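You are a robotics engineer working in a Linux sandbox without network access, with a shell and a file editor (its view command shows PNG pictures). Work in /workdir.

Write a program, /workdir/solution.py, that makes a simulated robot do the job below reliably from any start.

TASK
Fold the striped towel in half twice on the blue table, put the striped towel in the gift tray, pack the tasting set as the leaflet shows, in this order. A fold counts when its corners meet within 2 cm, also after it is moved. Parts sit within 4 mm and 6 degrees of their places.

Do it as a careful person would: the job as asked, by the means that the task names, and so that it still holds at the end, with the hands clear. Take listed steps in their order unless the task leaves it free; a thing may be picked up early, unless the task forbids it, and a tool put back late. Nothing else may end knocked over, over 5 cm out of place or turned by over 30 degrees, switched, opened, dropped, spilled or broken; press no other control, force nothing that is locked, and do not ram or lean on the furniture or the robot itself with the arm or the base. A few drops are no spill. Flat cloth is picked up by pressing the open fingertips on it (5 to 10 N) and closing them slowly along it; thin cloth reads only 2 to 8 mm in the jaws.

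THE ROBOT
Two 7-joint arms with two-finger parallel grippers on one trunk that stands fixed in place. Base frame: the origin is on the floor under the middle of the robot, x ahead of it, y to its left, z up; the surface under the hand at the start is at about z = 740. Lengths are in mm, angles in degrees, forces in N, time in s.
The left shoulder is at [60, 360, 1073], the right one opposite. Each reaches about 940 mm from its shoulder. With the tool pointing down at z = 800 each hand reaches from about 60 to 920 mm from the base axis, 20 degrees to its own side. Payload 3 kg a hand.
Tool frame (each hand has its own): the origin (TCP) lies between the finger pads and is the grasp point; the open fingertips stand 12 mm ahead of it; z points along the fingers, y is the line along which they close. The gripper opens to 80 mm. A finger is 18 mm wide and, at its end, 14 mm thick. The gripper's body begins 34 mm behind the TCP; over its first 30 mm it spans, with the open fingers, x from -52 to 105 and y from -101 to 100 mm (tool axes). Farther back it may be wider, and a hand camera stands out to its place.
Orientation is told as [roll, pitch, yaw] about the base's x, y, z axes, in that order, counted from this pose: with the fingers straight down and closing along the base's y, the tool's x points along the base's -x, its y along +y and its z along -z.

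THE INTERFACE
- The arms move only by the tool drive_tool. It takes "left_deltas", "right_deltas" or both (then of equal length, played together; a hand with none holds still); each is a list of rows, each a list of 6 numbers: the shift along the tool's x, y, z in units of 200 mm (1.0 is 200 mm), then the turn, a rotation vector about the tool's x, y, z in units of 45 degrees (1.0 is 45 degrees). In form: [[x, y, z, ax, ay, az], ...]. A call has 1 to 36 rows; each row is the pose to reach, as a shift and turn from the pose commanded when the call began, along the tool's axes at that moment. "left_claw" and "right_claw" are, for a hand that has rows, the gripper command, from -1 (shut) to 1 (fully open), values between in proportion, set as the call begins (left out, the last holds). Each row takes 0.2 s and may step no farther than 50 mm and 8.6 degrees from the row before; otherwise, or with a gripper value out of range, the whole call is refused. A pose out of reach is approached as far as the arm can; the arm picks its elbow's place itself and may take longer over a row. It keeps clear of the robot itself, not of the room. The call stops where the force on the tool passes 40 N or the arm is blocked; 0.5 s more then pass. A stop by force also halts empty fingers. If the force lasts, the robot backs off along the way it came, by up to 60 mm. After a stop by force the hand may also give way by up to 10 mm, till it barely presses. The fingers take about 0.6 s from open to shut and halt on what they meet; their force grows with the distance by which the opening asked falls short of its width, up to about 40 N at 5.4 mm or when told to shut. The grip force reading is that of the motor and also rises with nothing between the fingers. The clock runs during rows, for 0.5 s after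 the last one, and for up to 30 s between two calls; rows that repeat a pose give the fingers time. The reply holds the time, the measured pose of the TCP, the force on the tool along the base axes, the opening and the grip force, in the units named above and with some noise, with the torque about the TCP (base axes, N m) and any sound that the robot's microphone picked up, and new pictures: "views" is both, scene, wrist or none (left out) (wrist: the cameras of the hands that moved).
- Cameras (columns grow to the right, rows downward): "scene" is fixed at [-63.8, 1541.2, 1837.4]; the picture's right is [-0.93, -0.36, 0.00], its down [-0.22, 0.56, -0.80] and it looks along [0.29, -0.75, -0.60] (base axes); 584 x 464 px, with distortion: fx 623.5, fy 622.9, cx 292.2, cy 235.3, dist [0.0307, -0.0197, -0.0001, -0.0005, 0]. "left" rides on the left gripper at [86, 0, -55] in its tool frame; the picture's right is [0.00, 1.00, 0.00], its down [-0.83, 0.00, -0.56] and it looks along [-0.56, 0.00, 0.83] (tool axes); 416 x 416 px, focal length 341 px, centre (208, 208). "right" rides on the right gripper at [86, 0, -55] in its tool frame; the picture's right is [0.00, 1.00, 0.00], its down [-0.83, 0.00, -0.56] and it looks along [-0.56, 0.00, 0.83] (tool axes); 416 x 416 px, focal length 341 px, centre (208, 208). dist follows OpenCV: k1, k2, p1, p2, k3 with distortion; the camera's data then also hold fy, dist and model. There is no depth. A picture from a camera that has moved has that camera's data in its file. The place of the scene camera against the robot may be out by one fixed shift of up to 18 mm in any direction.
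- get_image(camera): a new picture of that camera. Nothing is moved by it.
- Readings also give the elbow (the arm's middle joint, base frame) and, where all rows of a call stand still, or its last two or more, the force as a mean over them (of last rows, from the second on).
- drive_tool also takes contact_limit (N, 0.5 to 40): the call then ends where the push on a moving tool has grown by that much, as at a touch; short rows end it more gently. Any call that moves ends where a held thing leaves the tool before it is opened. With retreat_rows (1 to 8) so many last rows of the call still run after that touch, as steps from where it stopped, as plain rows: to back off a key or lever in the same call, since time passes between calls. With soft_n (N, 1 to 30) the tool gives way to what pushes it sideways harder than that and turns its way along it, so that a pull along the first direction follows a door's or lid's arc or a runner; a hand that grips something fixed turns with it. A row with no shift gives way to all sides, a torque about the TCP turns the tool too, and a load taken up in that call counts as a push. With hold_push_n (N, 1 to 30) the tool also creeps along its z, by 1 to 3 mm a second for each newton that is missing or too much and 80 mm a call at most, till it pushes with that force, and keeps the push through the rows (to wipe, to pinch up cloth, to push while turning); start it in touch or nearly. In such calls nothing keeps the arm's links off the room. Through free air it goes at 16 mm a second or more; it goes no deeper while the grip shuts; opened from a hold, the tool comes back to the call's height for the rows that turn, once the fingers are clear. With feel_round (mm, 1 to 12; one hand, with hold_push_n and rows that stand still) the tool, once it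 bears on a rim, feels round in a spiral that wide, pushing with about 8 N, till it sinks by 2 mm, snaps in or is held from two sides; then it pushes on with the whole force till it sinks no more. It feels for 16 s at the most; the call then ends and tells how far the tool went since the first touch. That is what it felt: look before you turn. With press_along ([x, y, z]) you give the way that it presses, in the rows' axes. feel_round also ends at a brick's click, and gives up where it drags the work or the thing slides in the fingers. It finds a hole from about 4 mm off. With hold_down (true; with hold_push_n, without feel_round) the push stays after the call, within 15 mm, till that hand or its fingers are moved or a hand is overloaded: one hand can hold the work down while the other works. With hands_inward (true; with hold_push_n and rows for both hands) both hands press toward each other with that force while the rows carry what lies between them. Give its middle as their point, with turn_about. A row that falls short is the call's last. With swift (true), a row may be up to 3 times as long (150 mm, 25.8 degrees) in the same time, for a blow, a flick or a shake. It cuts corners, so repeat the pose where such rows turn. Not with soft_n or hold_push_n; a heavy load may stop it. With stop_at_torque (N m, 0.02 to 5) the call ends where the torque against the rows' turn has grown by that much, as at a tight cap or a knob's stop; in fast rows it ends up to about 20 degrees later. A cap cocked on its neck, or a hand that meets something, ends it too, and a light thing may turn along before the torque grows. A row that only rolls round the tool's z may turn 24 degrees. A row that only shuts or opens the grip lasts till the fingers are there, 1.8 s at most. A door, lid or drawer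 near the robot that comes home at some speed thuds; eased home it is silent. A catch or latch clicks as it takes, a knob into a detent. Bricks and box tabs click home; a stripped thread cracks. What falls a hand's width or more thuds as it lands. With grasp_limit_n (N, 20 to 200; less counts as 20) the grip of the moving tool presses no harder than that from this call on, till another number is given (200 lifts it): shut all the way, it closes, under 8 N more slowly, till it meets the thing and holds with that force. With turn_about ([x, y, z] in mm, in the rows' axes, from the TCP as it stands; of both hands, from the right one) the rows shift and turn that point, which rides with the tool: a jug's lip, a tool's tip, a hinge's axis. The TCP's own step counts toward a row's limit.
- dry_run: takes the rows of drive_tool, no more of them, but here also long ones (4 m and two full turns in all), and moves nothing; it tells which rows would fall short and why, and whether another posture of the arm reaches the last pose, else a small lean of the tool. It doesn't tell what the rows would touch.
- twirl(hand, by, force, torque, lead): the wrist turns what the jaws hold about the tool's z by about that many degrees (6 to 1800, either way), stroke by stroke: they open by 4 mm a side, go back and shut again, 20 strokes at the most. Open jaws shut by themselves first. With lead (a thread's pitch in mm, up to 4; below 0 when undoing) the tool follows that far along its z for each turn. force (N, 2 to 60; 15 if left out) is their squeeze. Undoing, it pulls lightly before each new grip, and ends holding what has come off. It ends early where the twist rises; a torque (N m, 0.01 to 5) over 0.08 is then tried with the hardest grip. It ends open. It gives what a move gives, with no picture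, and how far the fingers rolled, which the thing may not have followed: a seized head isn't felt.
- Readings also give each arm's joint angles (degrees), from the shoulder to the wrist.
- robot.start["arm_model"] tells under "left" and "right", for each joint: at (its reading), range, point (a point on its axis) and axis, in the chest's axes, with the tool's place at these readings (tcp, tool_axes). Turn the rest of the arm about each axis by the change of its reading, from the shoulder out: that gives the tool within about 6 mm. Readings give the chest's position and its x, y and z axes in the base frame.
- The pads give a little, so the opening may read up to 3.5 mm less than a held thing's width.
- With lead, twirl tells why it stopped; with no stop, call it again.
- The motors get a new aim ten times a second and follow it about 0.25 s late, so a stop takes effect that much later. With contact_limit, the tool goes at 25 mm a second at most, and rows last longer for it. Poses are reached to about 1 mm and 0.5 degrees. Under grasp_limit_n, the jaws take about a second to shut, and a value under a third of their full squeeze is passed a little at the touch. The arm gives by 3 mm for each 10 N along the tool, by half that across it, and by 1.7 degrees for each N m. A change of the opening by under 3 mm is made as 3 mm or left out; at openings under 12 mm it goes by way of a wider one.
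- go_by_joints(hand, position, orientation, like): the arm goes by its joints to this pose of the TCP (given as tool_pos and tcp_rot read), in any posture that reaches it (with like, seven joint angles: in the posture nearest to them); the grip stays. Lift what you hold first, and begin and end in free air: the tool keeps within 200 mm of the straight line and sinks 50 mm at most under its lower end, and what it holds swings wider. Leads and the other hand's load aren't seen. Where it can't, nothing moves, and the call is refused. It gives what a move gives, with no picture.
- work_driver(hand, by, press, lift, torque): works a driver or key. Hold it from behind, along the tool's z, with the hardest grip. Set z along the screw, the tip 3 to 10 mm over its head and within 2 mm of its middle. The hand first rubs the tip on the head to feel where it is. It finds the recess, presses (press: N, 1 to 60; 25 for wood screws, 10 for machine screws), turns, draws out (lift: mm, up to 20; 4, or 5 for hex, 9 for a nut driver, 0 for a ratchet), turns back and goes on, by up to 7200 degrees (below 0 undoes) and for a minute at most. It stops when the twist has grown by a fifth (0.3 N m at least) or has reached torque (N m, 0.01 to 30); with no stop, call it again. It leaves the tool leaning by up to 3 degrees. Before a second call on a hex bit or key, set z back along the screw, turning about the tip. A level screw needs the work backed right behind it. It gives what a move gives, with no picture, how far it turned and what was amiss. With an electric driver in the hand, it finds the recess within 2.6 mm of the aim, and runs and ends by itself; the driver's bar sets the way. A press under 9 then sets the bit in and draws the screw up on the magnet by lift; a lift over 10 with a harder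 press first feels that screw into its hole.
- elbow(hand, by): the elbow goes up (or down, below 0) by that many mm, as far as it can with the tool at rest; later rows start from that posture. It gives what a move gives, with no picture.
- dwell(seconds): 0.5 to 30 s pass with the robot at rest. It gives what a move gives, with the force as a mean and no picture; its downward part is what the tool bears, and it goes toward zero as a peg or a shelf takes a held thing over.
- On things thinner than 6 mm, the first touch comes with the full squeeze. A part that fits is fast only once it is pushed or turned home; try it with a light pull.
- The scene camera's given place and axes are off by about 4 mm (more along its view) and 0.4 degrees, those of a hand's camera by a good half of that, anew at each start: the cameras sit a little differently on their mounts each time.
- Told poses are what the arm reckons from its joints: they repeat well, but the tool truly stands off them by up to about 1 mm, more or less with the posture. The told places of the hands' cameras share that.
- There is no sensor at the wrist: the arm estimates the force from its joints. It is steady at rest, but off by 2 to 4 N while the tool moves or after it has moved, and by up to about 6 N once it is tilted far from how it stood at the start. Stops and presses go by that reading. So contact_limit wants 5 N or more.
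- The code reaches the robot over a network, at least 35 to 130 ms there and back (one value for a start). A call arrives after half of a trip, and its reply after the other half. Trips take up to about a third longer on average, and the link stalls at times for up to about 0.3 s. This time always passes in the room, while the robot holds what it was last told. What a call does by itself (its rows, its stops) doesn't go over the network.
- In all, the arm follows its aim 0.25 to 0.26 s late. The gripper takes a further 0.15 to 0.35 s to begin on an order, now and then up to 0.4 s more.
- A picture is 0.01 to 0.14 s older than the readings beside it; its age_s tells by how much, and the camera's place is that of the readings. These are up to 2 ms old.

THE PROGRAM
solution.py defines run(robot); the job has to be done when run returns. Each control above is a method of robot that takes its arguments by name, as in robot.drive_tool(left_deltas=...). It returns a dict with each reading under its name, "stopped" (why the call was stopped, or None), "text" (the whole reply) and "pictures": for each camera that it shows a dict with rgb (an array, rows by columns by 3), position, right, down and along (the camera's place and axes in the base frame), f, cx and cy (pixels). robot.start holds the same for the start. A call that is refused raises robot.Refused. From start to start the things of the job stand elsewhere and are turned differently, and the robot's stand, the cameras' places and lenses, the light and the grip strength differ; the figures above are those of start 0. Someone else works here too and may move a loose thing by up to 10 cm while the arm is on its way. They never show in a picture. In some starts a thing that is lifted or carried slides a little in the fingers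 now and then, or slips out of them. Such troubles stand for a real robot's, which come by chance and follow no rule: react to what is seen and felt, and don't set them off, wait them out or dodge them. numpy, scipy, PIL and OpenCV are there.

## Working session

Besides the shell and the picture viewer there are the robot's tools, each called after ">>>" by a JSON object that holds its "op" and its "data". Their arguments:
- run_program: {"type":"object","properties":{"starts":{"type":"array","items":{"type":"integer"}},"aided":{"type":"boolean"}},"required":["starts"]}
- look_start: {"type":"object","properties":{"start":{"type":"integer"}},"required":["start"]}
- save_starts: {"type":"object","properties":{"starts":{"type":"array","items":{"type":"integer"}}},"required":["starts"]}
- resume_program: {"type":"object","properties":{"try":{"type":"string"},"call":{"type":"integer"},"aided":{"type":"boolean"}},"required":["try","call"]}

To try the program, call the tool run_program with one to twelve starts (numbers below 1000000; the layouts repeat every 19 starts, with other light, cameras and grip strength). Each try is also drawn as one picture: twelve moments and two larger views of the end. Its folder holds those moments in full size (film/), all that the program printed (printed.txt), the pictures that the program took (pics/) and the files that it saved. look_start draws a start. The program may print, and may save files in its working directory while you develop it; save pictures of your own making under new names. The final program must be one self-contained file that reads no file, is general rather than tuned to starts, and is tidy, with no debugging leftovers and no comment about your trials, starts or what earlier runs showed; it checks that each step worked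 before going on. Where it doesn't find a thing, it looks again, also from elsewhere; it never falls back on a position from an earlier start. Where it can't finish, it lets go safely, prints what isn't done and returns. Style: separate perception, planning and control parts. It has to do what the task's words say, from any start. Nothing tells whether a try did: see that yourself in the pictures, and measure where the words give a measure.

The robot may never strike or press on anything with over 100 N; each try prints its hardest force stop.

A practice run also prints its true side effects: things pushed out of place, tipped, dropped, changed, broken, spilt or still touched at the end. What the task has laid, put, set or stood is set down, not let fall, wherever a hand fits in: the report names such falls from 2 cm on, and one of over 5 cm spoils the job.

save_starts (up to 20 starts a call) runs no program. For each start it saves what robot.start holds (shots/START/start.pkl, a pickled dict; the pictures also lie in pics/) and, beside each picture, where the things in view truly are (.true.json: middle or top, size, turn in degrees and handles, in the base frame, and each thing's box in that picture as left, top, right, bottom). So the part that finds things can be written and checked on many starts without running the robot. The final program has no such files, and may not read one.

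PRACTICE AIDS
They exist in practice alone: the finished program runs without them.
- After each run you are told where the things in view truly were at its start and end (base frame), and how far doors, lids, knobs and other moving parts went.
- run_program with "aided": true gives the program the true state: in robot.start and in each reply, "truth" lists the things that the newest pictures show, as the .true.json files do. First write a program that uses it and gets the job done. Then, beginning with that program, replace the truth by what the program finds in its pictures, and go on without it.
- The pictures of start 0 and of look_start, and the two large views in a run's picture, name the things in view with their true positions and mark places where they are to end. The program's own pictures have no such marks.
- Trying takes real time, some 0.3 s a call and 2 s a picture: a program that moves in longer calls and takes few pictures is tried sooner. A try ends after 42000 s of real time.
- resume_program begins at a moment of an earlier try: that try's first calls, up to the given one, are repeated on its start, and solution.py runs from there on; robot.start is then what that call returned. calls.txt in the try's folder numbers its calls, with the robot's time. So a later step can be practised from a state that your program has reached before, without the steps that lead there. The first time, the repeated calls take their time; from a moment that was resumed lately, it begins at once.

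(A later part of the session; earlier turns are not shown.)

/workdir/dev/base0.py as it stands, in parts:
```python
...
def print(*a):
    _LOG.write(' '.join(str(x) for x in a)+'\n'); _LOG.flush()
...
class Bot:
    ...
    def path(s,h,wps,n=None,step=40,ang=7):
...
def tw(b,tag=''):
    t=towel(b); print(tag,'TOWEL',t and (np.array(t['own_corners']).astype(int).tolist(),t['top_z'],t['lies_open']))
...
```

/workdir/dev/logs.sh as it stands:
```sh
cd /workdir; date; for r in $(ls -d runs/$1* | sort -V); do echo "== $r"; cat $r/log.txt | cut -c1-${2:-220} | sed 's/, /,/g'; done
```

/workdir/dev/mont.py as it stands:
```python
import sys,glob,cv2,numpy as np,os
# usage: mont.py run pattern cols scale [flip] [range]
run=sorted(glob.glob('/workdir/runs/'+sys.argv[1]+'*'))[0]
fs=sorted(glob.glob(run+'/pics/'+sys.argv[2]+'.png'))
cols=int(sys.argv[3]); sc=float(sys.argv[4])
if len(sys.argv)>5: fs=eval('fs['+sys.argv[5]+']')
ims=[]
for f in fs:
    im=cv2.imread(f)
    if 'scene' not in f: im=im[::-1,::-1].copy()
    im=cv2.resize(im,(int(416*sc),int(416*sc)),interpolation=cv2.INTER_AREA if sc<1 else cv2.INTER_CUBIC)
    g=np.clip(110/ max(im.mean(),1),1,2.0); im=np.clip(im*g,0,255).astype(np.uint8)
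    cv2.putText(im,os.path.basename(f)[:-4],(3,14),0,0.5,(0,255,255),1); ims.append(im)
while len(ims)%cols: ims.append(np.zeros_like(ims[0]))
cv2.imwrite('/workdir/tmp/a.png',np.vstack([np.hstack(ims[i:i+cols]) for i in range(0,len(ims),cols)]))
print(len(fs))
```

```bash
cd /workdir; bash dev/logs.sh 011 240; python3 dev/mont.py 011_start65 '*[tf]' 3 1
```

```text
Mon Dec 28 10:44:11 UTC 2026
== runs/011_start8
variant 0
press t 5.0 | l [353.0,198.2,754.7] Fz2.4 gap 35.8 gf 0.0 | r [343.0,-154.9,753.8] Fz13.7 gap 35.6 gf 0.1
STOPPED stopped in row 1 (left hand): the force on the tool passed its limit at 40 N (the readings are from after the stop); the commanded pose is now the measured one
pinch t 5.8 | l [353.6,197.8,754.6] Fz3.0 gap 19.6 gf 0.3 | r [342.5,-155.2,754.7] Fz0.6 gap 19.7 gf 0.1
 TOWEL ([[338,220,741],[319,-173,741],[614,-188,741],[629,211,741]],747.0,0.99)
hang t 9.0 | l [364.1,198.2,1036.9] Fz0.0 gap 1.7 gf 35.0 | r [354.7,-155.9,1036.4] Fz1.0 gap 0.0 gf 21.0
 TOWEL ([[364,222,1026],[241,85,700],[492,-48,741],[368,284,765]],1034.0,0.44)
look TOWEL ([[475,220,833],[262,89,743],[483,-54,741],[408,290,744]],841.0,0.45)
land TOWEL ([[427,295,755],[262,88,741],[483,-53,741],[394,282,751]],779.0,0.44)
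up TOWEL ([[421,296,750],[261,85,738],[486,-51,741],[387,282,742]],778.0,0.45)
press t 27.4 | l [461.2,289.7,756.1] Fz10.2 gap 39.5 gf 0.0
pinch t 28.8 | l [467.2,271.5,756.9] Fz5.7 gap 0.0 gf 3.6
 TOWEL ([[426,299,752],[261,85,738],[485,-52,741],[387,284,744]],778.0,0.45)
hang t 32.6 | l [467.3,266.5,1127.9] Fz-1.1 gap 0.0 gf 3.2
 TOWEL ([[422,297,751],[261,85,738],[485,-52,741],[387,284,744]],777.0,0.45)
look TOWEL ([[422,297,751],[261,85,738],[485,-52,741],[387,284,744]],777.0,0.45)
land TOWEL ([[422,297,751],[261,85,738],[485,-52,741],[387,284,744]],777.0,0.45)
up TOWEL ([[422,297,751],[261,85,738],[485,-52,741],[387,284,744]],777.0,0.45)
== runs/011_start27
variant 1
press t 5.0 | l [352.5,198.1,753.8] Fz14.7 gap 36.3 gf 0.7 | r [342.4,-155.1,754.1] Fz1.0 gap 35.6 gf 0.1
pinch t 7.8 | l [351.6,198.4,754.2] Fz0.4 gap 2.3 gf 38.9 | r [342.5,-155.2,753.7] Fz13.1 gap 2.0 gf 39.0
 TOWEL ([[351,219,741],[331,-169,740],[596,-193,741],[620,206,741]],756.0,0.95)
hang t 11.0 | l [365.7,198.3,1035.2] Fz0.3 gap 2.3 gf 39.5 | r [355.2,-156.3,1035.8] Fz0.0 gap 2.0 gf 39.0
 TOWEL ([[365,218,1022],[342,-168,1019],[373,-188,771],[379,209,753]],1037.0,0.13)
look TOWEL ([[477,214,830],[454,-172,825],[407,-194,742],[395,203,741]],844.0,0.49)
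land TOWEL ([[416,202,750],[417,-187,746],[402,-191,742],[403,204,741]],765.0,0.46)
up TOWEL ([[386,197,741],[405,-189,743],[401,-191,741],[403,204,741]],756.0,0.5)
press t 27.5 | l [476.8,187.6,753.4] Fz4.2 gap 40.3 gf 0.1
pinch t 28.9 | l [477.4,166.9,753.7] Fz7.7 gap 10.6 gf 19.1
 TOWEL ([[398,195,744],[405,-189,743],[401,-192,741],[415,200,741]],765.0,0.48)
hang t 32.8 | l [476.8,162.9,1127.5] Fz-1.2 gap 9.9 gf 25.0
 TOWEL ([[411,123,1101],[444,191,743],[419,142,742],[460,113,953]],1136.0,0.12)
look TOWEL ([[410,83,832],[447,165,743],[422,135,742],[476,-90,747]],864.0,0.23)
land TOWEL ([[459,132,763],[441,170,743],[417,136,741],[485,-42,758]],780.0,0.21)
up TOWEL ([[455,129,761],[441,169,743],[417,136,742],[482,-55,753]],776.0,0.21)
== runs/011_start46
variant 2
press t 4.9 | l [353.0,198.1,754.0] Fz8.8 gap 35.9 gf 0.0 | r [342.9,-155.0,753.9] Fz5.6 gap 36.1 gf 0.2
STOPPED stopped in row 1 (left hand): the force on the tool passed its limit at 40 N (the readings are from after the stop); the commanded pose is now the measured one
pinch t 5.9 | l [353.7,197.5,754.1] Fz0.7 gap 22.7 gf 0.1 | r [342.9,-154.2,754.9] Fz-0.9 gap 16.6 gf 0.0
 TOWEL ([[337,220,741],[320,-172,741],[615,-188,741],[632,210,741]],745.0,1.0)
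hang t 9.1 | l [363.9,198.9,1036.3] Fz-0.8 gap 0.0 gf 23.2 | r [354.9,-155.6,1035.8] Fz-0.4 gap 0.0 gf 9.0
 TOWEL ([[329,218,741],[320,-174,741],[615,-186,741],[626,213,741]],743.0,0.99)
look TOWEL ([[329,218,741],[320,-174,741],[615,-186,741],[626,213,741]],743.0,0.99)
land TOWEL ([[329,218,741],[320,-174,741],[615,-186,741],[626,213,741]],743.0,0.99)
up TOWEL ([[329,218,741],[320,-174,741],[615,-186,741],[626,213,741]],743.0,0.99)
press t 27.9 | l [698.8,189.6,753.5] Fz-0.4 gap 50.4 gf 0.1
pinch t 29.3 | l [697.7,164.9,752.7] Fz0.0 gap 0.0 gf 22.6
 TOWEL ([[329,218,741],[320,-174,741],[615,-186,741],[626,213,741]],743.0,0.99)
hang t 33.1 | l [698.3,172.4,1120.7] Fz-1.2 gap 0.0 gf 23.3
 TOWEL ([[329,218,741],[320,-174,741],[615,-186,741],[626,213,741]],743.0,0.99)
look TOWEL ([[329,218,741],[320,-174,741],[615,-186,741],[626,213,741]],743.0,0.99)
SHORT left [ 539. -221.  769.] [ 538.9 -223.4  776.4] ['left_joint angles: [45.5,60.4,7.5,68.6,-8.2,51.2,52.8]','right_joint angles: [-4.2,-21.5,-1.7,152.8,-0.9,48.5,-5.3]']
== runs/011_start65
variant 3
press t 5.0 | l [351.9,183.6,753.7] Fz-0.8 gap 35.7 gf 0.4 | r [342.9,-140.6,754.4] Fz1.5 gap 35.7 gf 0.0
pinch t 7.6 | l [351.7,183.7,753.8] Fz0.0 gap 2.4 gf 36.8 | r [343.1,-140.7,754.0] Fz9.7 gap 2.4 gf 34.4
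 TOWEL ([[348,217,741],[334,-173,741],[606,-189,741],[623,210,741]],756.0,0.94)
hang t 10.7 | l [364.5,182.3,1034.8] Fz-2.3 gap 2.4 gf 37.1 | r [355.0,-140.3,1034.9] Fz-1.1 gap 2.4 gf 34.1
 TOWEL ([[364,217,1022],[350,-175,1022],[366,-179,752],[383,219,753]],1037.0,0.1)
look TOWEL ([[476,214,830],[462,-178,830],[382,-178,742],[394,219,741]],844.0,0.52)
land TOWEL ([[412,217,750],[397,-177,751],[376,-178,742],[388,219,741]],765.0,0.51)
up TOWEL ([[397,215,744],[385,-175,744],[376,-178,742],[388,219,741]],757.0,0.52)
press t 27.4 | l [460.8,200.8,753.1] Fz6.1 gap 40.1 gf 0.1
pinch t 28.6 | l [461.0,195.5,753.2] Fz4.3 gap 29.2 gf 0.2
pinch t 30.0 | l [461.2,190.8,753.6] Fz4.0 gap 19.7 gf 0.0
pinch t 31.5 | l [461.1,185.2,753.7] Fz6.4 gap 10.2 gf 8.0
pinch t 33.1 | l [461.1,180.3,753.7] Fz10.0 gap 7.8 gf 28.3
 TOWEL ([[411,213,743],[385,-173,744],[376,-177,742],[401,216,741]],764.0,0.49)
hang t 36.9 | l [459.7,178.5,1126.5] Fz-3.1 gap 7.1 gf 29.3
 TOWEL ([[406,212,1119],[427,183,741],[423,185,741],[436,224,1094]],1130.0,0.06)
look TOWEL ([[408,97,842],[420,152,741],[409,173,741],[433,102,818]],860.0,0.28)
land TOWEL ([[440,167,746],[418,153,741],[407,175,741],[450,160,744]],773.0,0.26)
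up TOWEL ([[428,171,749],[418,153,741],[407,175,741],[441,167,744]],762.0,0.27)
== runs/011_start84
variant 4
press t 4.9 | l [352.1,183.5,753.7] Fz4.2 gap 36.4 gf 0.2 | r [343.3,-140.5,754.2] Fz3.7 gap 35.9 gf 0.0
pinch t 8.1 | l [351.3,183.8,753.5] Fz4.6 gap 2.5 gf 25.7 | r [342.9,-140.1,754.1] Fz23.4 gap 2.2 gf 26.1
 TOWEL ([[342,213,742],[332,-167,741],[594,-193,741],[617,205,741]],756.0,0.94)
hang t 11.2 | l [365.6,182.6,1035.4] Fz-0.2 gap 2.5 gf 25.3 | r [355.7,-140.6,1035.1] Fz-1.9 gap 2.2 gf 26.0
 TOWEL ([[356,212,1024],[345,-164,1011],[369,-189,771],[355,208,753]],1037.0,0.14)
look TOWEL ([[469,210,831],[457,-168,819],[406,-194,742],[394,204,741]],844.0,0.49)
land TOWEL ([[406,197,751],[417,-185,743],[403,-195,742],[396,203,741]],765.0,0.48)
up TOWEL ([[394,196,745],[415,-187,743],[403,-195,741],[395,203,741]],758.0,0.49)
press t 27.9 | l [469.9,166.0,754.2] Fz17.7 gap 60.2 gf 0.2
pinch t 31.4 | l [469.4,165.4,754.7] Fz7.3 gap 10.4 gf 23.7
 TOWEL ([[413,211,741],[412,-173,743],[403,-180,741],[419,210,743]],762.0,0.46)
hang t 34.9 | l [470.6,164.3,1105.2] Fz1.3 gap 10.3 gf 23.4
 TOWEL ([[419,201,1052],[437,163,749],[461,158,742],[564,178,932]],1107.0,0.1)
look TOWEL ([[425,62,796],[410,136,741],[463,115,741],[572,4,741]],852.0,0.24)
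land TOWEL ([[457,102,748],[407,135,741],[463,115,741],[574,27,743]],778.0,0.25)
up TOWEL ([[456,103,748],[403,136,741],[462,117,741],[574,27,743]],778.0,0.26)
== runs/011_start103
variant 5
press t 5.0 | l [352.3,182.8,753.7] Fz13.1 gap 35.9 gf 0.7 | r [342.4,-139.9,754.1] Fz4.8 gap 35.9 gf 0.1
pinch t 7.3 | l [352.2,183.3,753.8] Fz7.0 gap 0.0 gf 26.3 | r [343.5,-140.6,753.8] Fz6.1 gap 2.5 gf 34.1
 TOWEL ([[337,219,741],[333,-169,741],[605,-196,741],[634,202,741]],756.0,0.98)
hang t 10.4 | l [363.3,183.1,1036.6] Fz0.9 gap 0.0 gf 26.0 | r [354.6,-141.4,1035.6] Fz-1.2 gap 2.4 gf 34.4
 TOWEL ([[197,-39,746],[345,-170,1023],[314,-180,757],[479,58,741]],1037.0,0.36)
look TOWEL ([[278,-102,744],[457,-174,830],[353,-182,741],[485,52,741]],844.0,0.36)
land TOWEL ([[271,-100,743],[366,-177,751],[332,-173,741],[486,49,741]],796.0,0.35)
up TOWEL ([[273,-102,743],[371,-178,743],[343,-176,741],[486,51,741]],795.0,0.36)
press t 28.7 | l [542.1,2.1,753.7] Fz5.4 gap 31.8 gf 0.1
pinch t 30.0 | l [533.0,-10.7,752.9] Fz5.7 gap 0.0 gf 0.8
 TOWEL ([[273,-102,743],[371,-178,743],[343,-176,741],[486,51,741]],795.0,0.36)
hang t 33.8 | l [526.0,-21.4,1137.5] Fz0.0 gap 0.0 gf 0.1
 TOWEL ([[273,-102,743],[371,-178,743],[343,-176,741],[486,51,741]],795.0,0.36)
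SHORT left [ 467. -116.  861.] [ 402.8 -218.7  971.8] ['left_joint angles: [55.4,27.0,4.6,95.9,-2.3,57.1,28.6]','left hand out of reach,approached as far as the arm can: row 17 (row 17: the arm would meet the other arm; short by 18.
9
```

View /workdir/tmp/a.png

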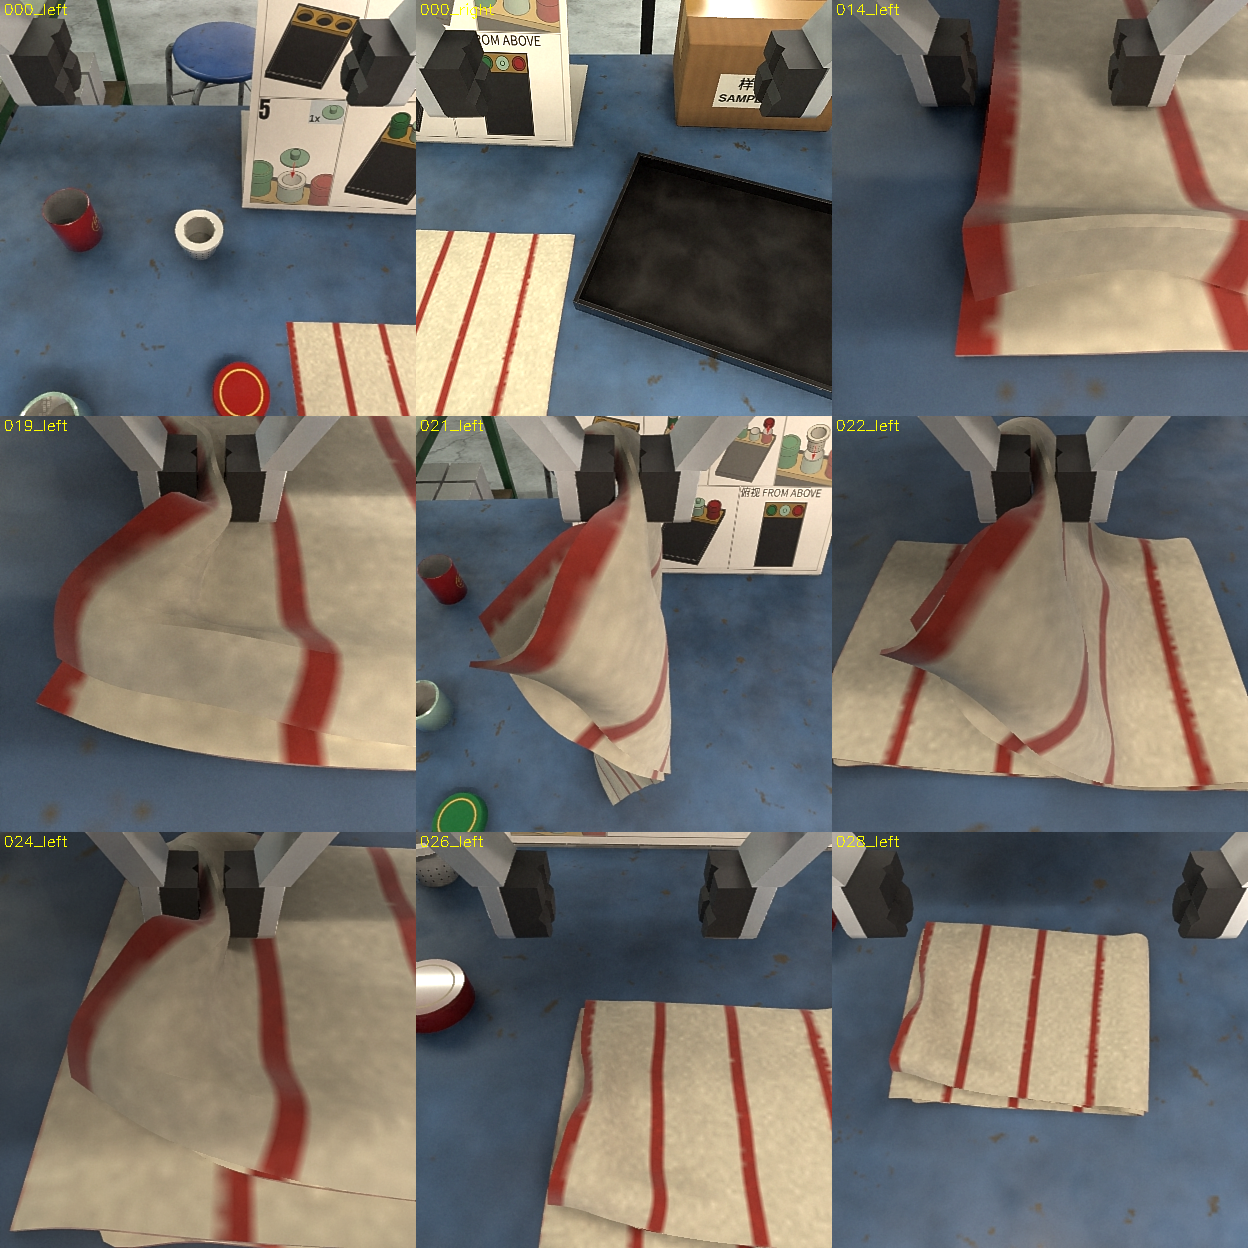

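```bash
cd /workdir; python3 dev/mont.py 011_start27 '*[tf]' 4 0.8 2:; cp tmp/a.png tmp/b.png;  python3 dev/mont.py 011_start84 '*[tf]' 4 0.8 2:; python3 -c "
import cv2,numpy as np
a=cv2.imread('tmp/a.png');b=cv2.imread('tmp/b.png');cv2.imwrite('tmp/a.png',np.vstack([b,a]))"
```

```text
7
7
```

View /workdir/tmp/a.png

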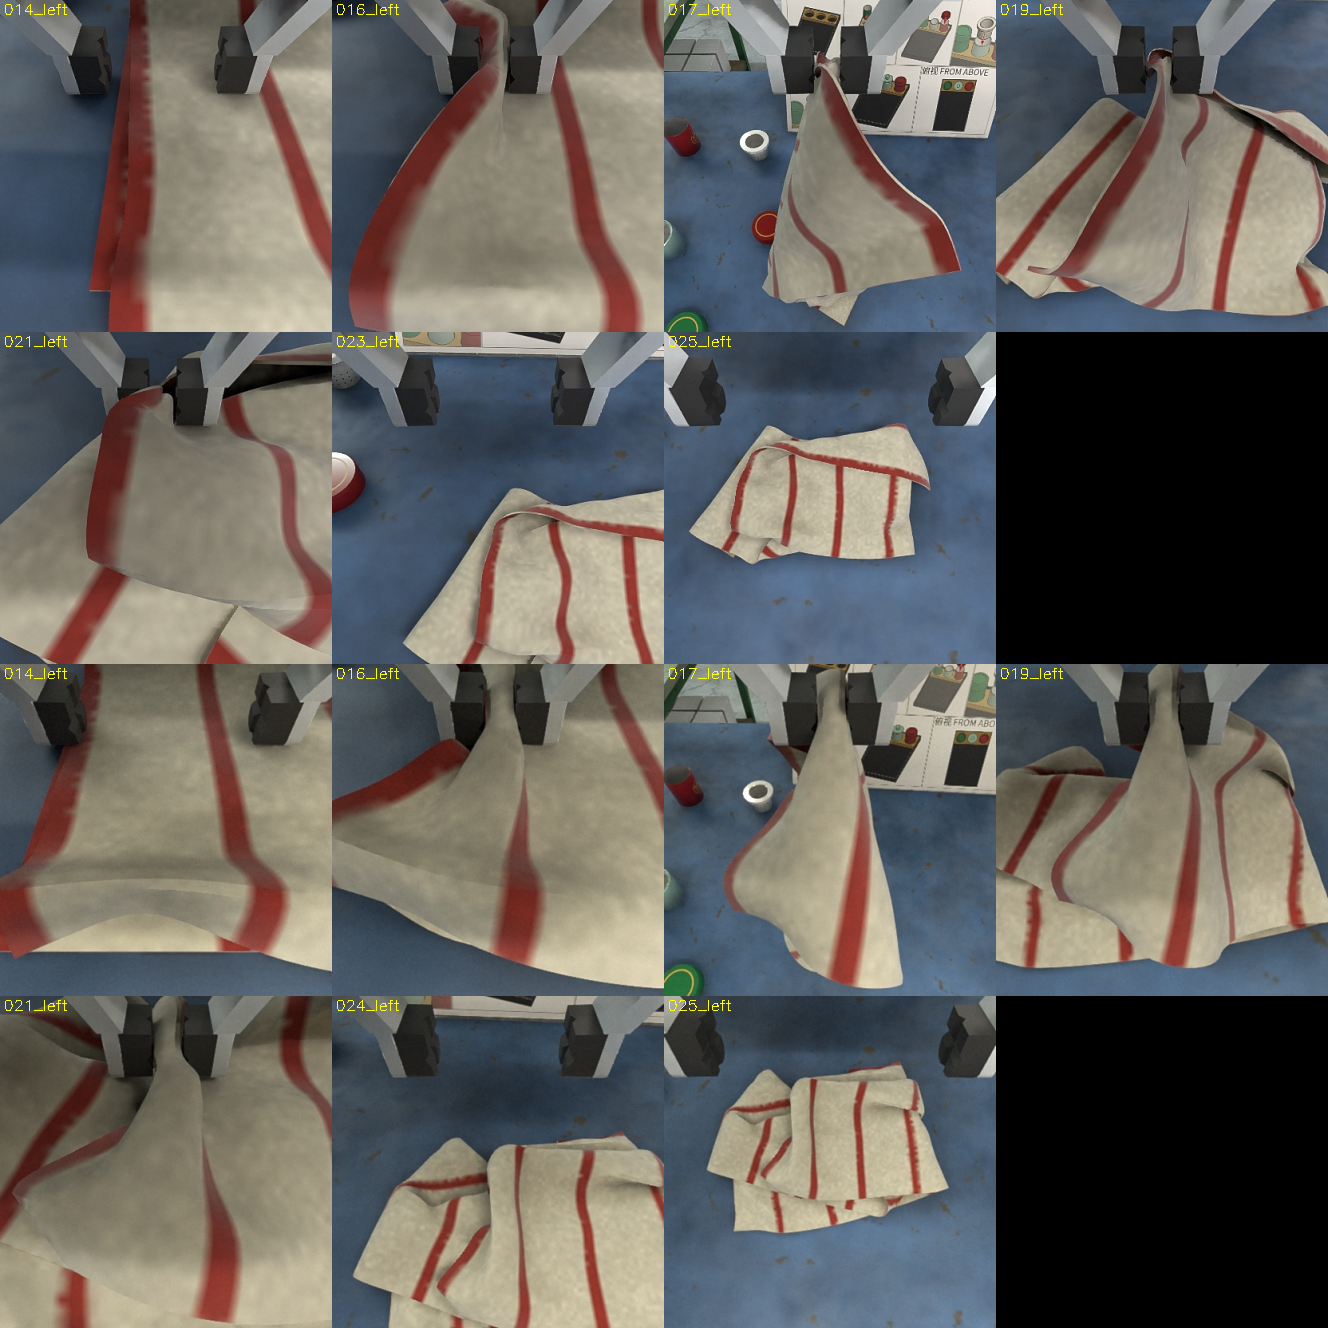

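```bash
cd /workdir; cat shots/0/*scene*.true.json shots/0/pics/*scene*.true.json 2>/dev/null | head -c 2500; ls shots/0 shots/0/pics; python3 - <<'E'
import pickle
s=pickle.load(open('shots/0/start.pkl','rb'))
print(s.keys()); 
import json
print(json.dumps(s['arm_model'])[:2500])
E
```

```text
{"time_s": 0.0, "things": [{"name": "striped towel", "centre": [460.0, 10.0, 741.0], "corners": [[311.0, 206.0, 741.0], [313.0, -188.0, 742.0], [610.0, -187.0, 741.0], [608.0, 208.0, 741.0]], "top_z": 749.0, "own_corners": [[311.0, 206.0, 741.0], [313.0, -188.0, 742.0], [610.0, -187.0, 741.0], [608.0, 208.0, 741.0]], "lies_open": 0.98, "box": [244, 166, 375, 252]}, {"name": "blue table", "top": [590.0, 10.0, 740.0], "size": [1180.0, 680.0], "yaw": -90.0}, {"name": "gift tray", "top": [540.0, -321.0, 745.0], "size": [198.0, 252.0], "yaw": 102.0}, {"name": "gift tray", "centre": [506.0, -328.0, 752.0], "size": [208.0, 330.0, 24.0], "yaw": 102.0, "tilt": 0, "foot_top_z": [740.0, 764.0], "box": [282, 130, 381, 171]}, {"name": "tea caddy", "centre": [565.0, 345.0, 772.0], "size": [50.0, 50.0, 64.0], "yaw": -120.0, "tilt": 0, "foot_top_z": [740.0, 804.0], "box": [226, 237, 245, 266]}, {"name": "tea caddy", "centre": [402.0, 289.0, 772.0], "size": [50.0, 50.0, 64.0], "yaw": -98.0, "tilt": 0, "foot_top_z": [740.0, 804.0], "box": [290, 238, 309, 267]}, {"name": "tasting cup", "centre": [651.0, 464.0, 765.0], "size": [51.0, 51.0, 50.0], "yaw": -124.0, "tilt": 0, "foot_top_z": [740.0, 790.0], "box": [176, 260, 198, 285]}, {"name": "cup infuser", "centre": [612.0, 256.0, 760.0], "size": [54.0, 54.0, 40.0], "yaw": 102.0, "tilt": 0, "foot_top_z": [740.0, 780.0], "box": [225, 222, 244, 239]}, {"name": "cup lid", "centre": [485.0, 499.0, 752.0], "size": [54.0, 54.0, 25.0], "yaw": 132.0, "tilt":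 0, "foot_top_z": [740.0, 765.0], "box": [228, 293, 250, 309]}, {"name": "caddy lid", "centre": [407.0, 363.0, 749.0], "size": [54.0, 54.0, 18.0], "yaw": -93.0, "tilt": 0, "foot_top_z": [740.0, 758.0], "box": [277, 266, 298, 284]}, {"name": "caddy lid", "centre": [309.0, 261.0, 749.0], "size": [54.0, 54.0, 18.0], "yaw": -114.0, "tilt": 0, "foot_top_z": [740.0, 758.0], "box": [324, 252, 345, 270]}, {"name": "samples carton", "centre": [825.0, -430.0, 805.0], "size": [220.0, 160.0, 130.0], "yaw": -93.0, "tilt": 0, "foot_top_z": [740.0, 870.0], "box": [248, 88, 291, 140]}, {"name": "leaflet", "centre": [809.0, 57.0, 873.0], "size": [420.0, 193.0, 265.0], "yaw": -92.0, "tilt": 0, "foot_top_z": [740.0, 1005.0], "box": [141, 89, 261, 234]}]}shots/0:
pics
start.pkl

shots/0/pics:
000_left.json
000_left.png
000_left.true.json
000_right.json
000_right.png
000_right.true.json
000_scene.json
000_scene.png
000_scene.true.json
dict_keys(['stopped', 'text', 'time', 'left_tool_pos', 'left_tcp_rot', 'left_wrist_force', 'left_moment', 'left_finger_gap', 'left_finger_force', 'left_joint angles', 'left_elbow', 'right_tool_pos', 'right_tcp_rot', 'right_wrist_force', 'right_moment', 'right_finger_gap', 'right_finger_force', 'right_joint angles', 'right_elbow', 'chest position', 'chest axes', 'pictures', 'arm_model'])
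{"left": {"at": [3.9, -4.13, 2.56, 127.04, 0.25, 57.11, 6.4], "range": [[-164.0, 164.0], [-99.0, 99.0], [-164.0, 164.0], [6.0, 174.0], [-164.0, 164.0], [-33.0, 179.0], [-209.0, 119.0]], "point": [[60.0, 360.0, 0.0], [60.0, 360.0, 0.0], [37.3, 361.5, 315.2], [119.1, 352.3, 321.1], [484.0, 311.5, 181.7], [484.0, 311.5, 181.7], [571.4, 301.7, 74.7]], "axis": [[0.0, 0.0, -1.0], [0.0681, 0.9977, 0.0], [0.0719, -0.0049, -0.9974], [0.1124, 0.9937, 0.0032], [-0.8344, 0.0926, 0.5434], [0.11, 0.9939, -0.0004], [0.0004, 0.0004, 1.0]], "slides": [false, false, false, false, false, false, false], "tcp": [571.4, 301.7, -25.3], "tool_axes": [[-1.0, -0.0015, 0.0004], [-0.0015, 1.0, -0.0004], [-0.0004, -0.0004, -1.0]]}, "right": {"at": [9.5, 6.34, 4.78, 109.08, -0.7, 64.73, 14.64], "range": [[-164.0, 164.0], [-99.0, 99.0], [-164.0, 164.0], [6.0, 174.0], [-164.0, 164.0], [-33.0, 179.0], [-209.0, 119.0]], "point": [[60.0, -360.0, 0.0], [60.0, -360.0, 0.0], [94.4, -354.2, 314.1], [173.9, -334.0, 305.0], [544.2, -239.1, 214.8], [544.2, -239.1, 214.8], [629.2, -217.2, 107.6]], "axis": [[0.0, 0.0, 1.0], [-0.165, 0.9863, 0.0], [0.1089, 0.0182, 0.9939], [-0.2461, 0.9692, 0.0092], [0.8746, 0.2262, -0.4288], [-0.2512, 0.9679, -0.0019], [-0.0017, -0.0023, -1.0]], "slides": [false, false, false, false, false, false, false], "tcp": [629.0, -217.5, 7.6], "tool_axes": [[-1.0, 0.0016, 0.0016], [0.0016, 1.0, -0.0023], [-0.0017, -0.0023, -1.0]]}}
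```

View /workdir/runs/011_start65/film.png

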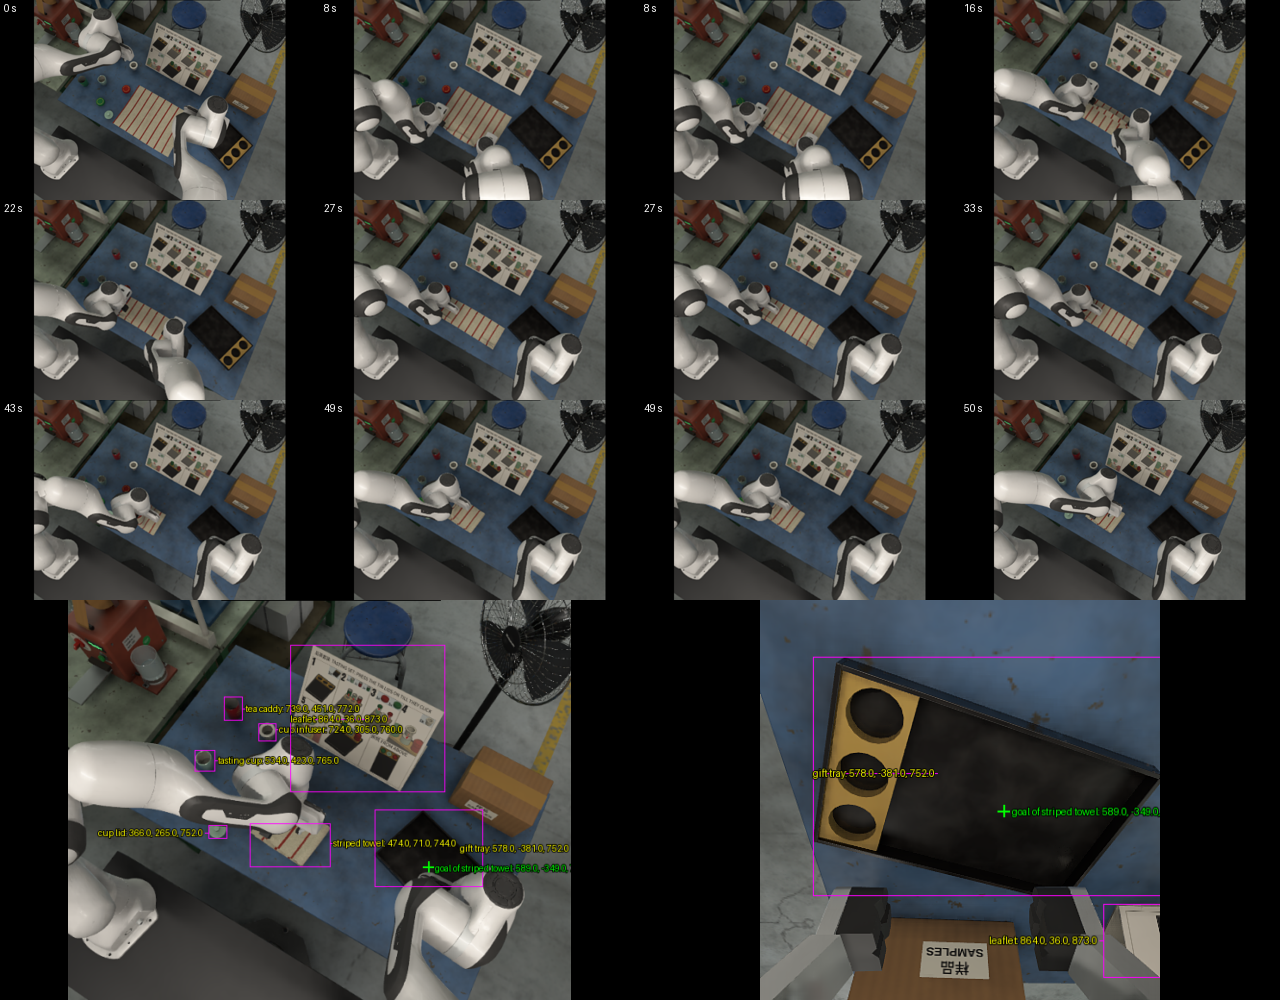

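```bash
cd /workdir; python3 - <<'E'
import pickle,json,numpy as np,cv2
for s in range(19):
    t=json.load(open(f'shots/{s}/pics/000_scene.true.json'))['things']
    g=lambda n,k:[o for o in t if o['name']==n and k in o]
    tb=g('blue table','top')[0]; tw=g('striped towel','centre'); tr=g('gift tray','centre'); lf=g('leaflet','centre')
    print(s,'edge',tb['top'][0]-340,'ty',tb['top'][1],tb['yaw'],'towel',tw and np.array(tw[0]['own_corners'])[:,:2].astype(int).tolist(),'tray',tr and (tr[0]['centre'][:2],tr[0]['yaw']),'leaf',lf and lf[0]['centre'][:2])
def top(p,z,x0=-200,x1=1000,y0=-700,y1=700,sc=.5):
    xs=np.arange(x1,x0,-1/sc); ys=np.arange(y1,y0,-1/sc)
    X,Y=np.meshgrid(xs,ys,indexing='ij'); P=np.stack([X,Y,np.full_like(X,z)],-1)-p['position']
    d=P@np.array(p['along']); u=P@np.array(p['right'])/d*p['f']+p['cx']; v=P@np.array(p['down'])/d*p['f']+p['cy']
    im=cv2.remap(p['rgb'],u.astype('f4'),v.astype('f4'),1)[...,::-1].copy()
    im=np.clip(im*1.5,0,255).astype('u1')
    for x in (0,100,200,300): cv2.line(im,(0,int((x1-x)*sc)),(im.shape[1],int((x1-x)*sc)),(0,255,255),1)
    return im
ims=[top(pickle.load(open(f'shots/{s}/start.pkl','rb'))['pictures']['scene'],740) for s in (0,65,1,11)]
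cv2.imwrite('tmp/a.png',np.vstack([np.hstack(ims[:2]),np.hstack(ims[2:])]))
E
```

```text
0 edge 250.0 ty 10.0 -90.0 towel [[311, 206], [313, -188], [610, -187], [608, 208]] tray ([506.0, -328.0], 102.0) leaf [809.0, 57.0]
1 edge 250.0 ty -140.0 -90.0 towel [[311, 56], [313, -338], [610, -337], [608, 58]] tray ([535.0, -485.0], 96.0) leaf [814.0, -119.0]
2 edge 350.0 ty 60.0 -90.0 towel [[394, 273], [397, -121], [693, -119], [690, 275]] tray ([555.0, -304.0], 82.0) leaf [921.0, 46.0]
3 edge 300.0 ty -90.0 -90.0 towel [[361, 106], [363, -288], [660, -287], [658, 108]] tray ([563.0, -515.0], -107.0) leaf [861.0, -34.0]
4 edge 350.0 ty -90.0 -90.0 towel [[346, 121], [368, -273], [664, -257], [643, 135]] tray ([590.0, -457.0], 68.0) leaf [905.0, -95.0]
5 edge 250.0 ty 10.0 -90.0 towel [[324, 233], [329, -161], [625, -158], [620, 237]] tray ([456.0, -379.0], 13.0) leaf [773.0, -5.0]
6 edge 350.0 ty -90.0 -90.0 towel [[409, 124], [396, -270], [692, -281], [706, 114]] tray ([611.0, -476.0], 175.0) leaf []
7 edge 300.0 ty -40.0 -90.0 towel [[361, 156], [363, -238], [660, -237], [658, 158]] tray ([489.0, -415.0], -3.0) leaf [857.0, -83.0]
8 edge 300.0 ty 10.0 -90.0 towel [[335, 219], [324, -175], [620, -184], [632, 211]] tray ([578.0, -381.0], 161.0) leaf [864.0, 36.0]
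9 edge 300.0 ty 10.0 -90.0 towel [[361, 206], [363, -188], [660, -187], [658, 208]] tray ([572.0, -365.0], -87.0) leaf [813.0, 10.0]Traceback (most recent call last):
  File "<stdin>", line 5, in <module>
IndexError: list index out of range
```

View /workdir/tmp/a.png

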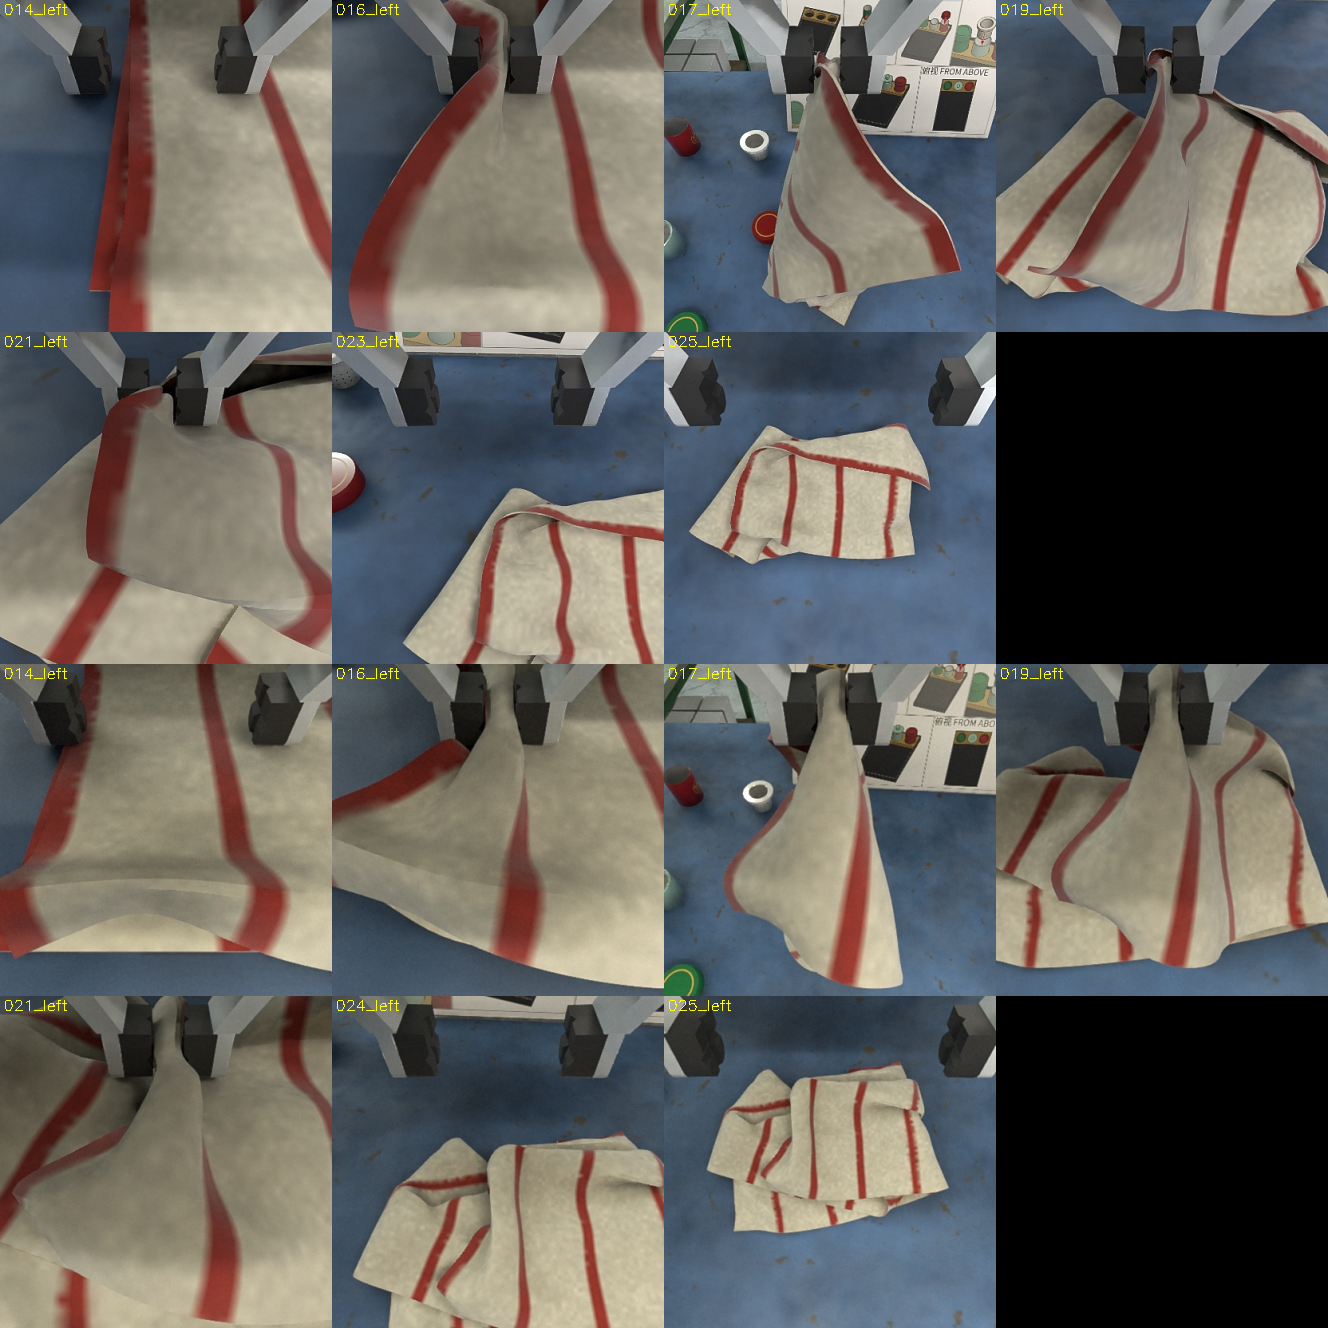

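```bash
cd /workdir; cat > dev/util.py <<'E'
import pickle,json,numpy as np,cv2,glob
def truth(s):
    out=[]
    for f in sorted(glob.glob(f'/workdir/shots/{s}/pics/*.true.json')):
        for o in json.load(open(f))['things']:
            o={k:v for k,v in o.items() if k!='box'}
            if o not in out: out.append(o)
    return out
def layout(s):
    out=[]
    for k in range(s%19,400,19):
        for o in truth(k):
            key=lambda o:(o['name'],tuple(np.round(np.array(o.get('centre',o.get('top')))[:2]/15)),'centre' in o)
            if not any(o['name']==q['name'] and ('centre' in o)==('centre' in q) and np.linalg.norm(np.array(o.get('centre',o.get('top')))-q.get('centre',q.get('top')))<20 for q in out): out.append(o)
    return out
def get(t,n,k='centre'): return [o for o in t if o['name']==n and k in o]
def start(s): return pickle.load(open(f'/workdir/shots/{s}/start.pkl','rb'))
def top(p,z,x0=-200,x1=1000,y0=-700,y1=700,sc=.5):
    xs=np.arange(x1,x0,-1/sc); ys=np.arange(y1,y0,-1/sc)
    X,Y=np.meshgrid(xs,ys,indexing='ij'); P=np.stack([X,Y,np.full_like(X,z)],-1)-p['position']
    d=P@np.array(p['along']); u=P@np.array(p['right'])/d*p['f']+p['cx']; v=P@np.array(p['down'])/d*p['f']+p['cy']
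    u[d<=0]=-5
    return cv2.remap(p['rgb'],u.astype('f4'),v.astype('f4'),1)[...,::-1].copy()
E
python3 - <<'E'
import sys; sys.path.insert(0,'dev')
from util import *
for s in range(10,19):
    t=layout(s)
    tb=get(t,'blue table','top'); tw=get(t,'striped towel'); tr=get(t,'gift tray'); lf=get(t,'leaflet')
    print(s,'edge',tb and (tb[0]['top'][0]-340,tb[0]['top'][1],tb[0]['yaw']),'towel',tw and np.array(tw[0]['own_corners'])[:,:2].astype(int).tolist(),'tray',tr and (tr[0]['centre'][:2],tr[0]['yaw']),'leaf',lf and lf[0]['centre'][:2])
ims=[]
for s in (0,65,1,11):
    im=np.clip(top(start(s)['pictures']['scene'],740)*1.5,0,255).astype('u1')
    for x in (0,100,200,300): cv2.line(im,(0,int((1000-x)*.5)),(im.shape[1],int((1000-x)*.5)),(0,255,255),1)
    ims.append(im)
cv2.imwrite('tmp/a.png',np.vstack([np.hstack(ims[:2]),np.hstack(ims[2:])]))
E
```

```text
10 edge [] towel [[461, 234], [430, -159], [726, -183], [757, 211]] tray ([607.0, -369.0], -63.0) leaf []
11 edge (250.0, 60.0, -90.0) towel [[311, 282], [293, -112], [589, -126], [608, 268]] tray ([441.0, -345.0], 44.0) leaf [797.0, 105.0]
12 edge [] towel [[361, 156], [363, -238], [660, -237], [658, 158]] tray ([460.0, -442.0], -177.0) leaf [844.0, -25.0]
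13 edge (400.0, -140.0, -90.0) towel [[406, 70], [435, -323], [731, -303], [703, 91]] tray ([680.0, -547.0], -111.0) leaf []
14 edge (250.0, -40.0, -90.0) towel [[311, 156], [313, -238], [610, -237], [608, 158]] tray ([491.0, -419.0], -178.0) leaf [740.0, -49.0]
15 edge (250.0, -140.0, -90.0) towel [[308, 45], [308, -349], [605, -350], [605, 45]] tray ([481.0, -534.0], -79.0) leaf [811.0, -120.0]
16 edge [] towel [[288, 169], [292, -225], [589, -223], [585, 172]] tray ([509.0, -420.0], -79.0) leaf [819.0, -40.0]
17 edge (350.0, -140.0, -90.0) towel [[369, 49], [392, -345], [688, -329], [666, 65]] tray ([600.0, -517.0], -114.0) leaf []
18 edge (400.0, 60.0, -90.0) towel [[461, 256], [463, -138], [760, -137], [758, 258]] tray ([660.0, -305.0], 108.0) leaf [951.0, 76.0]
```

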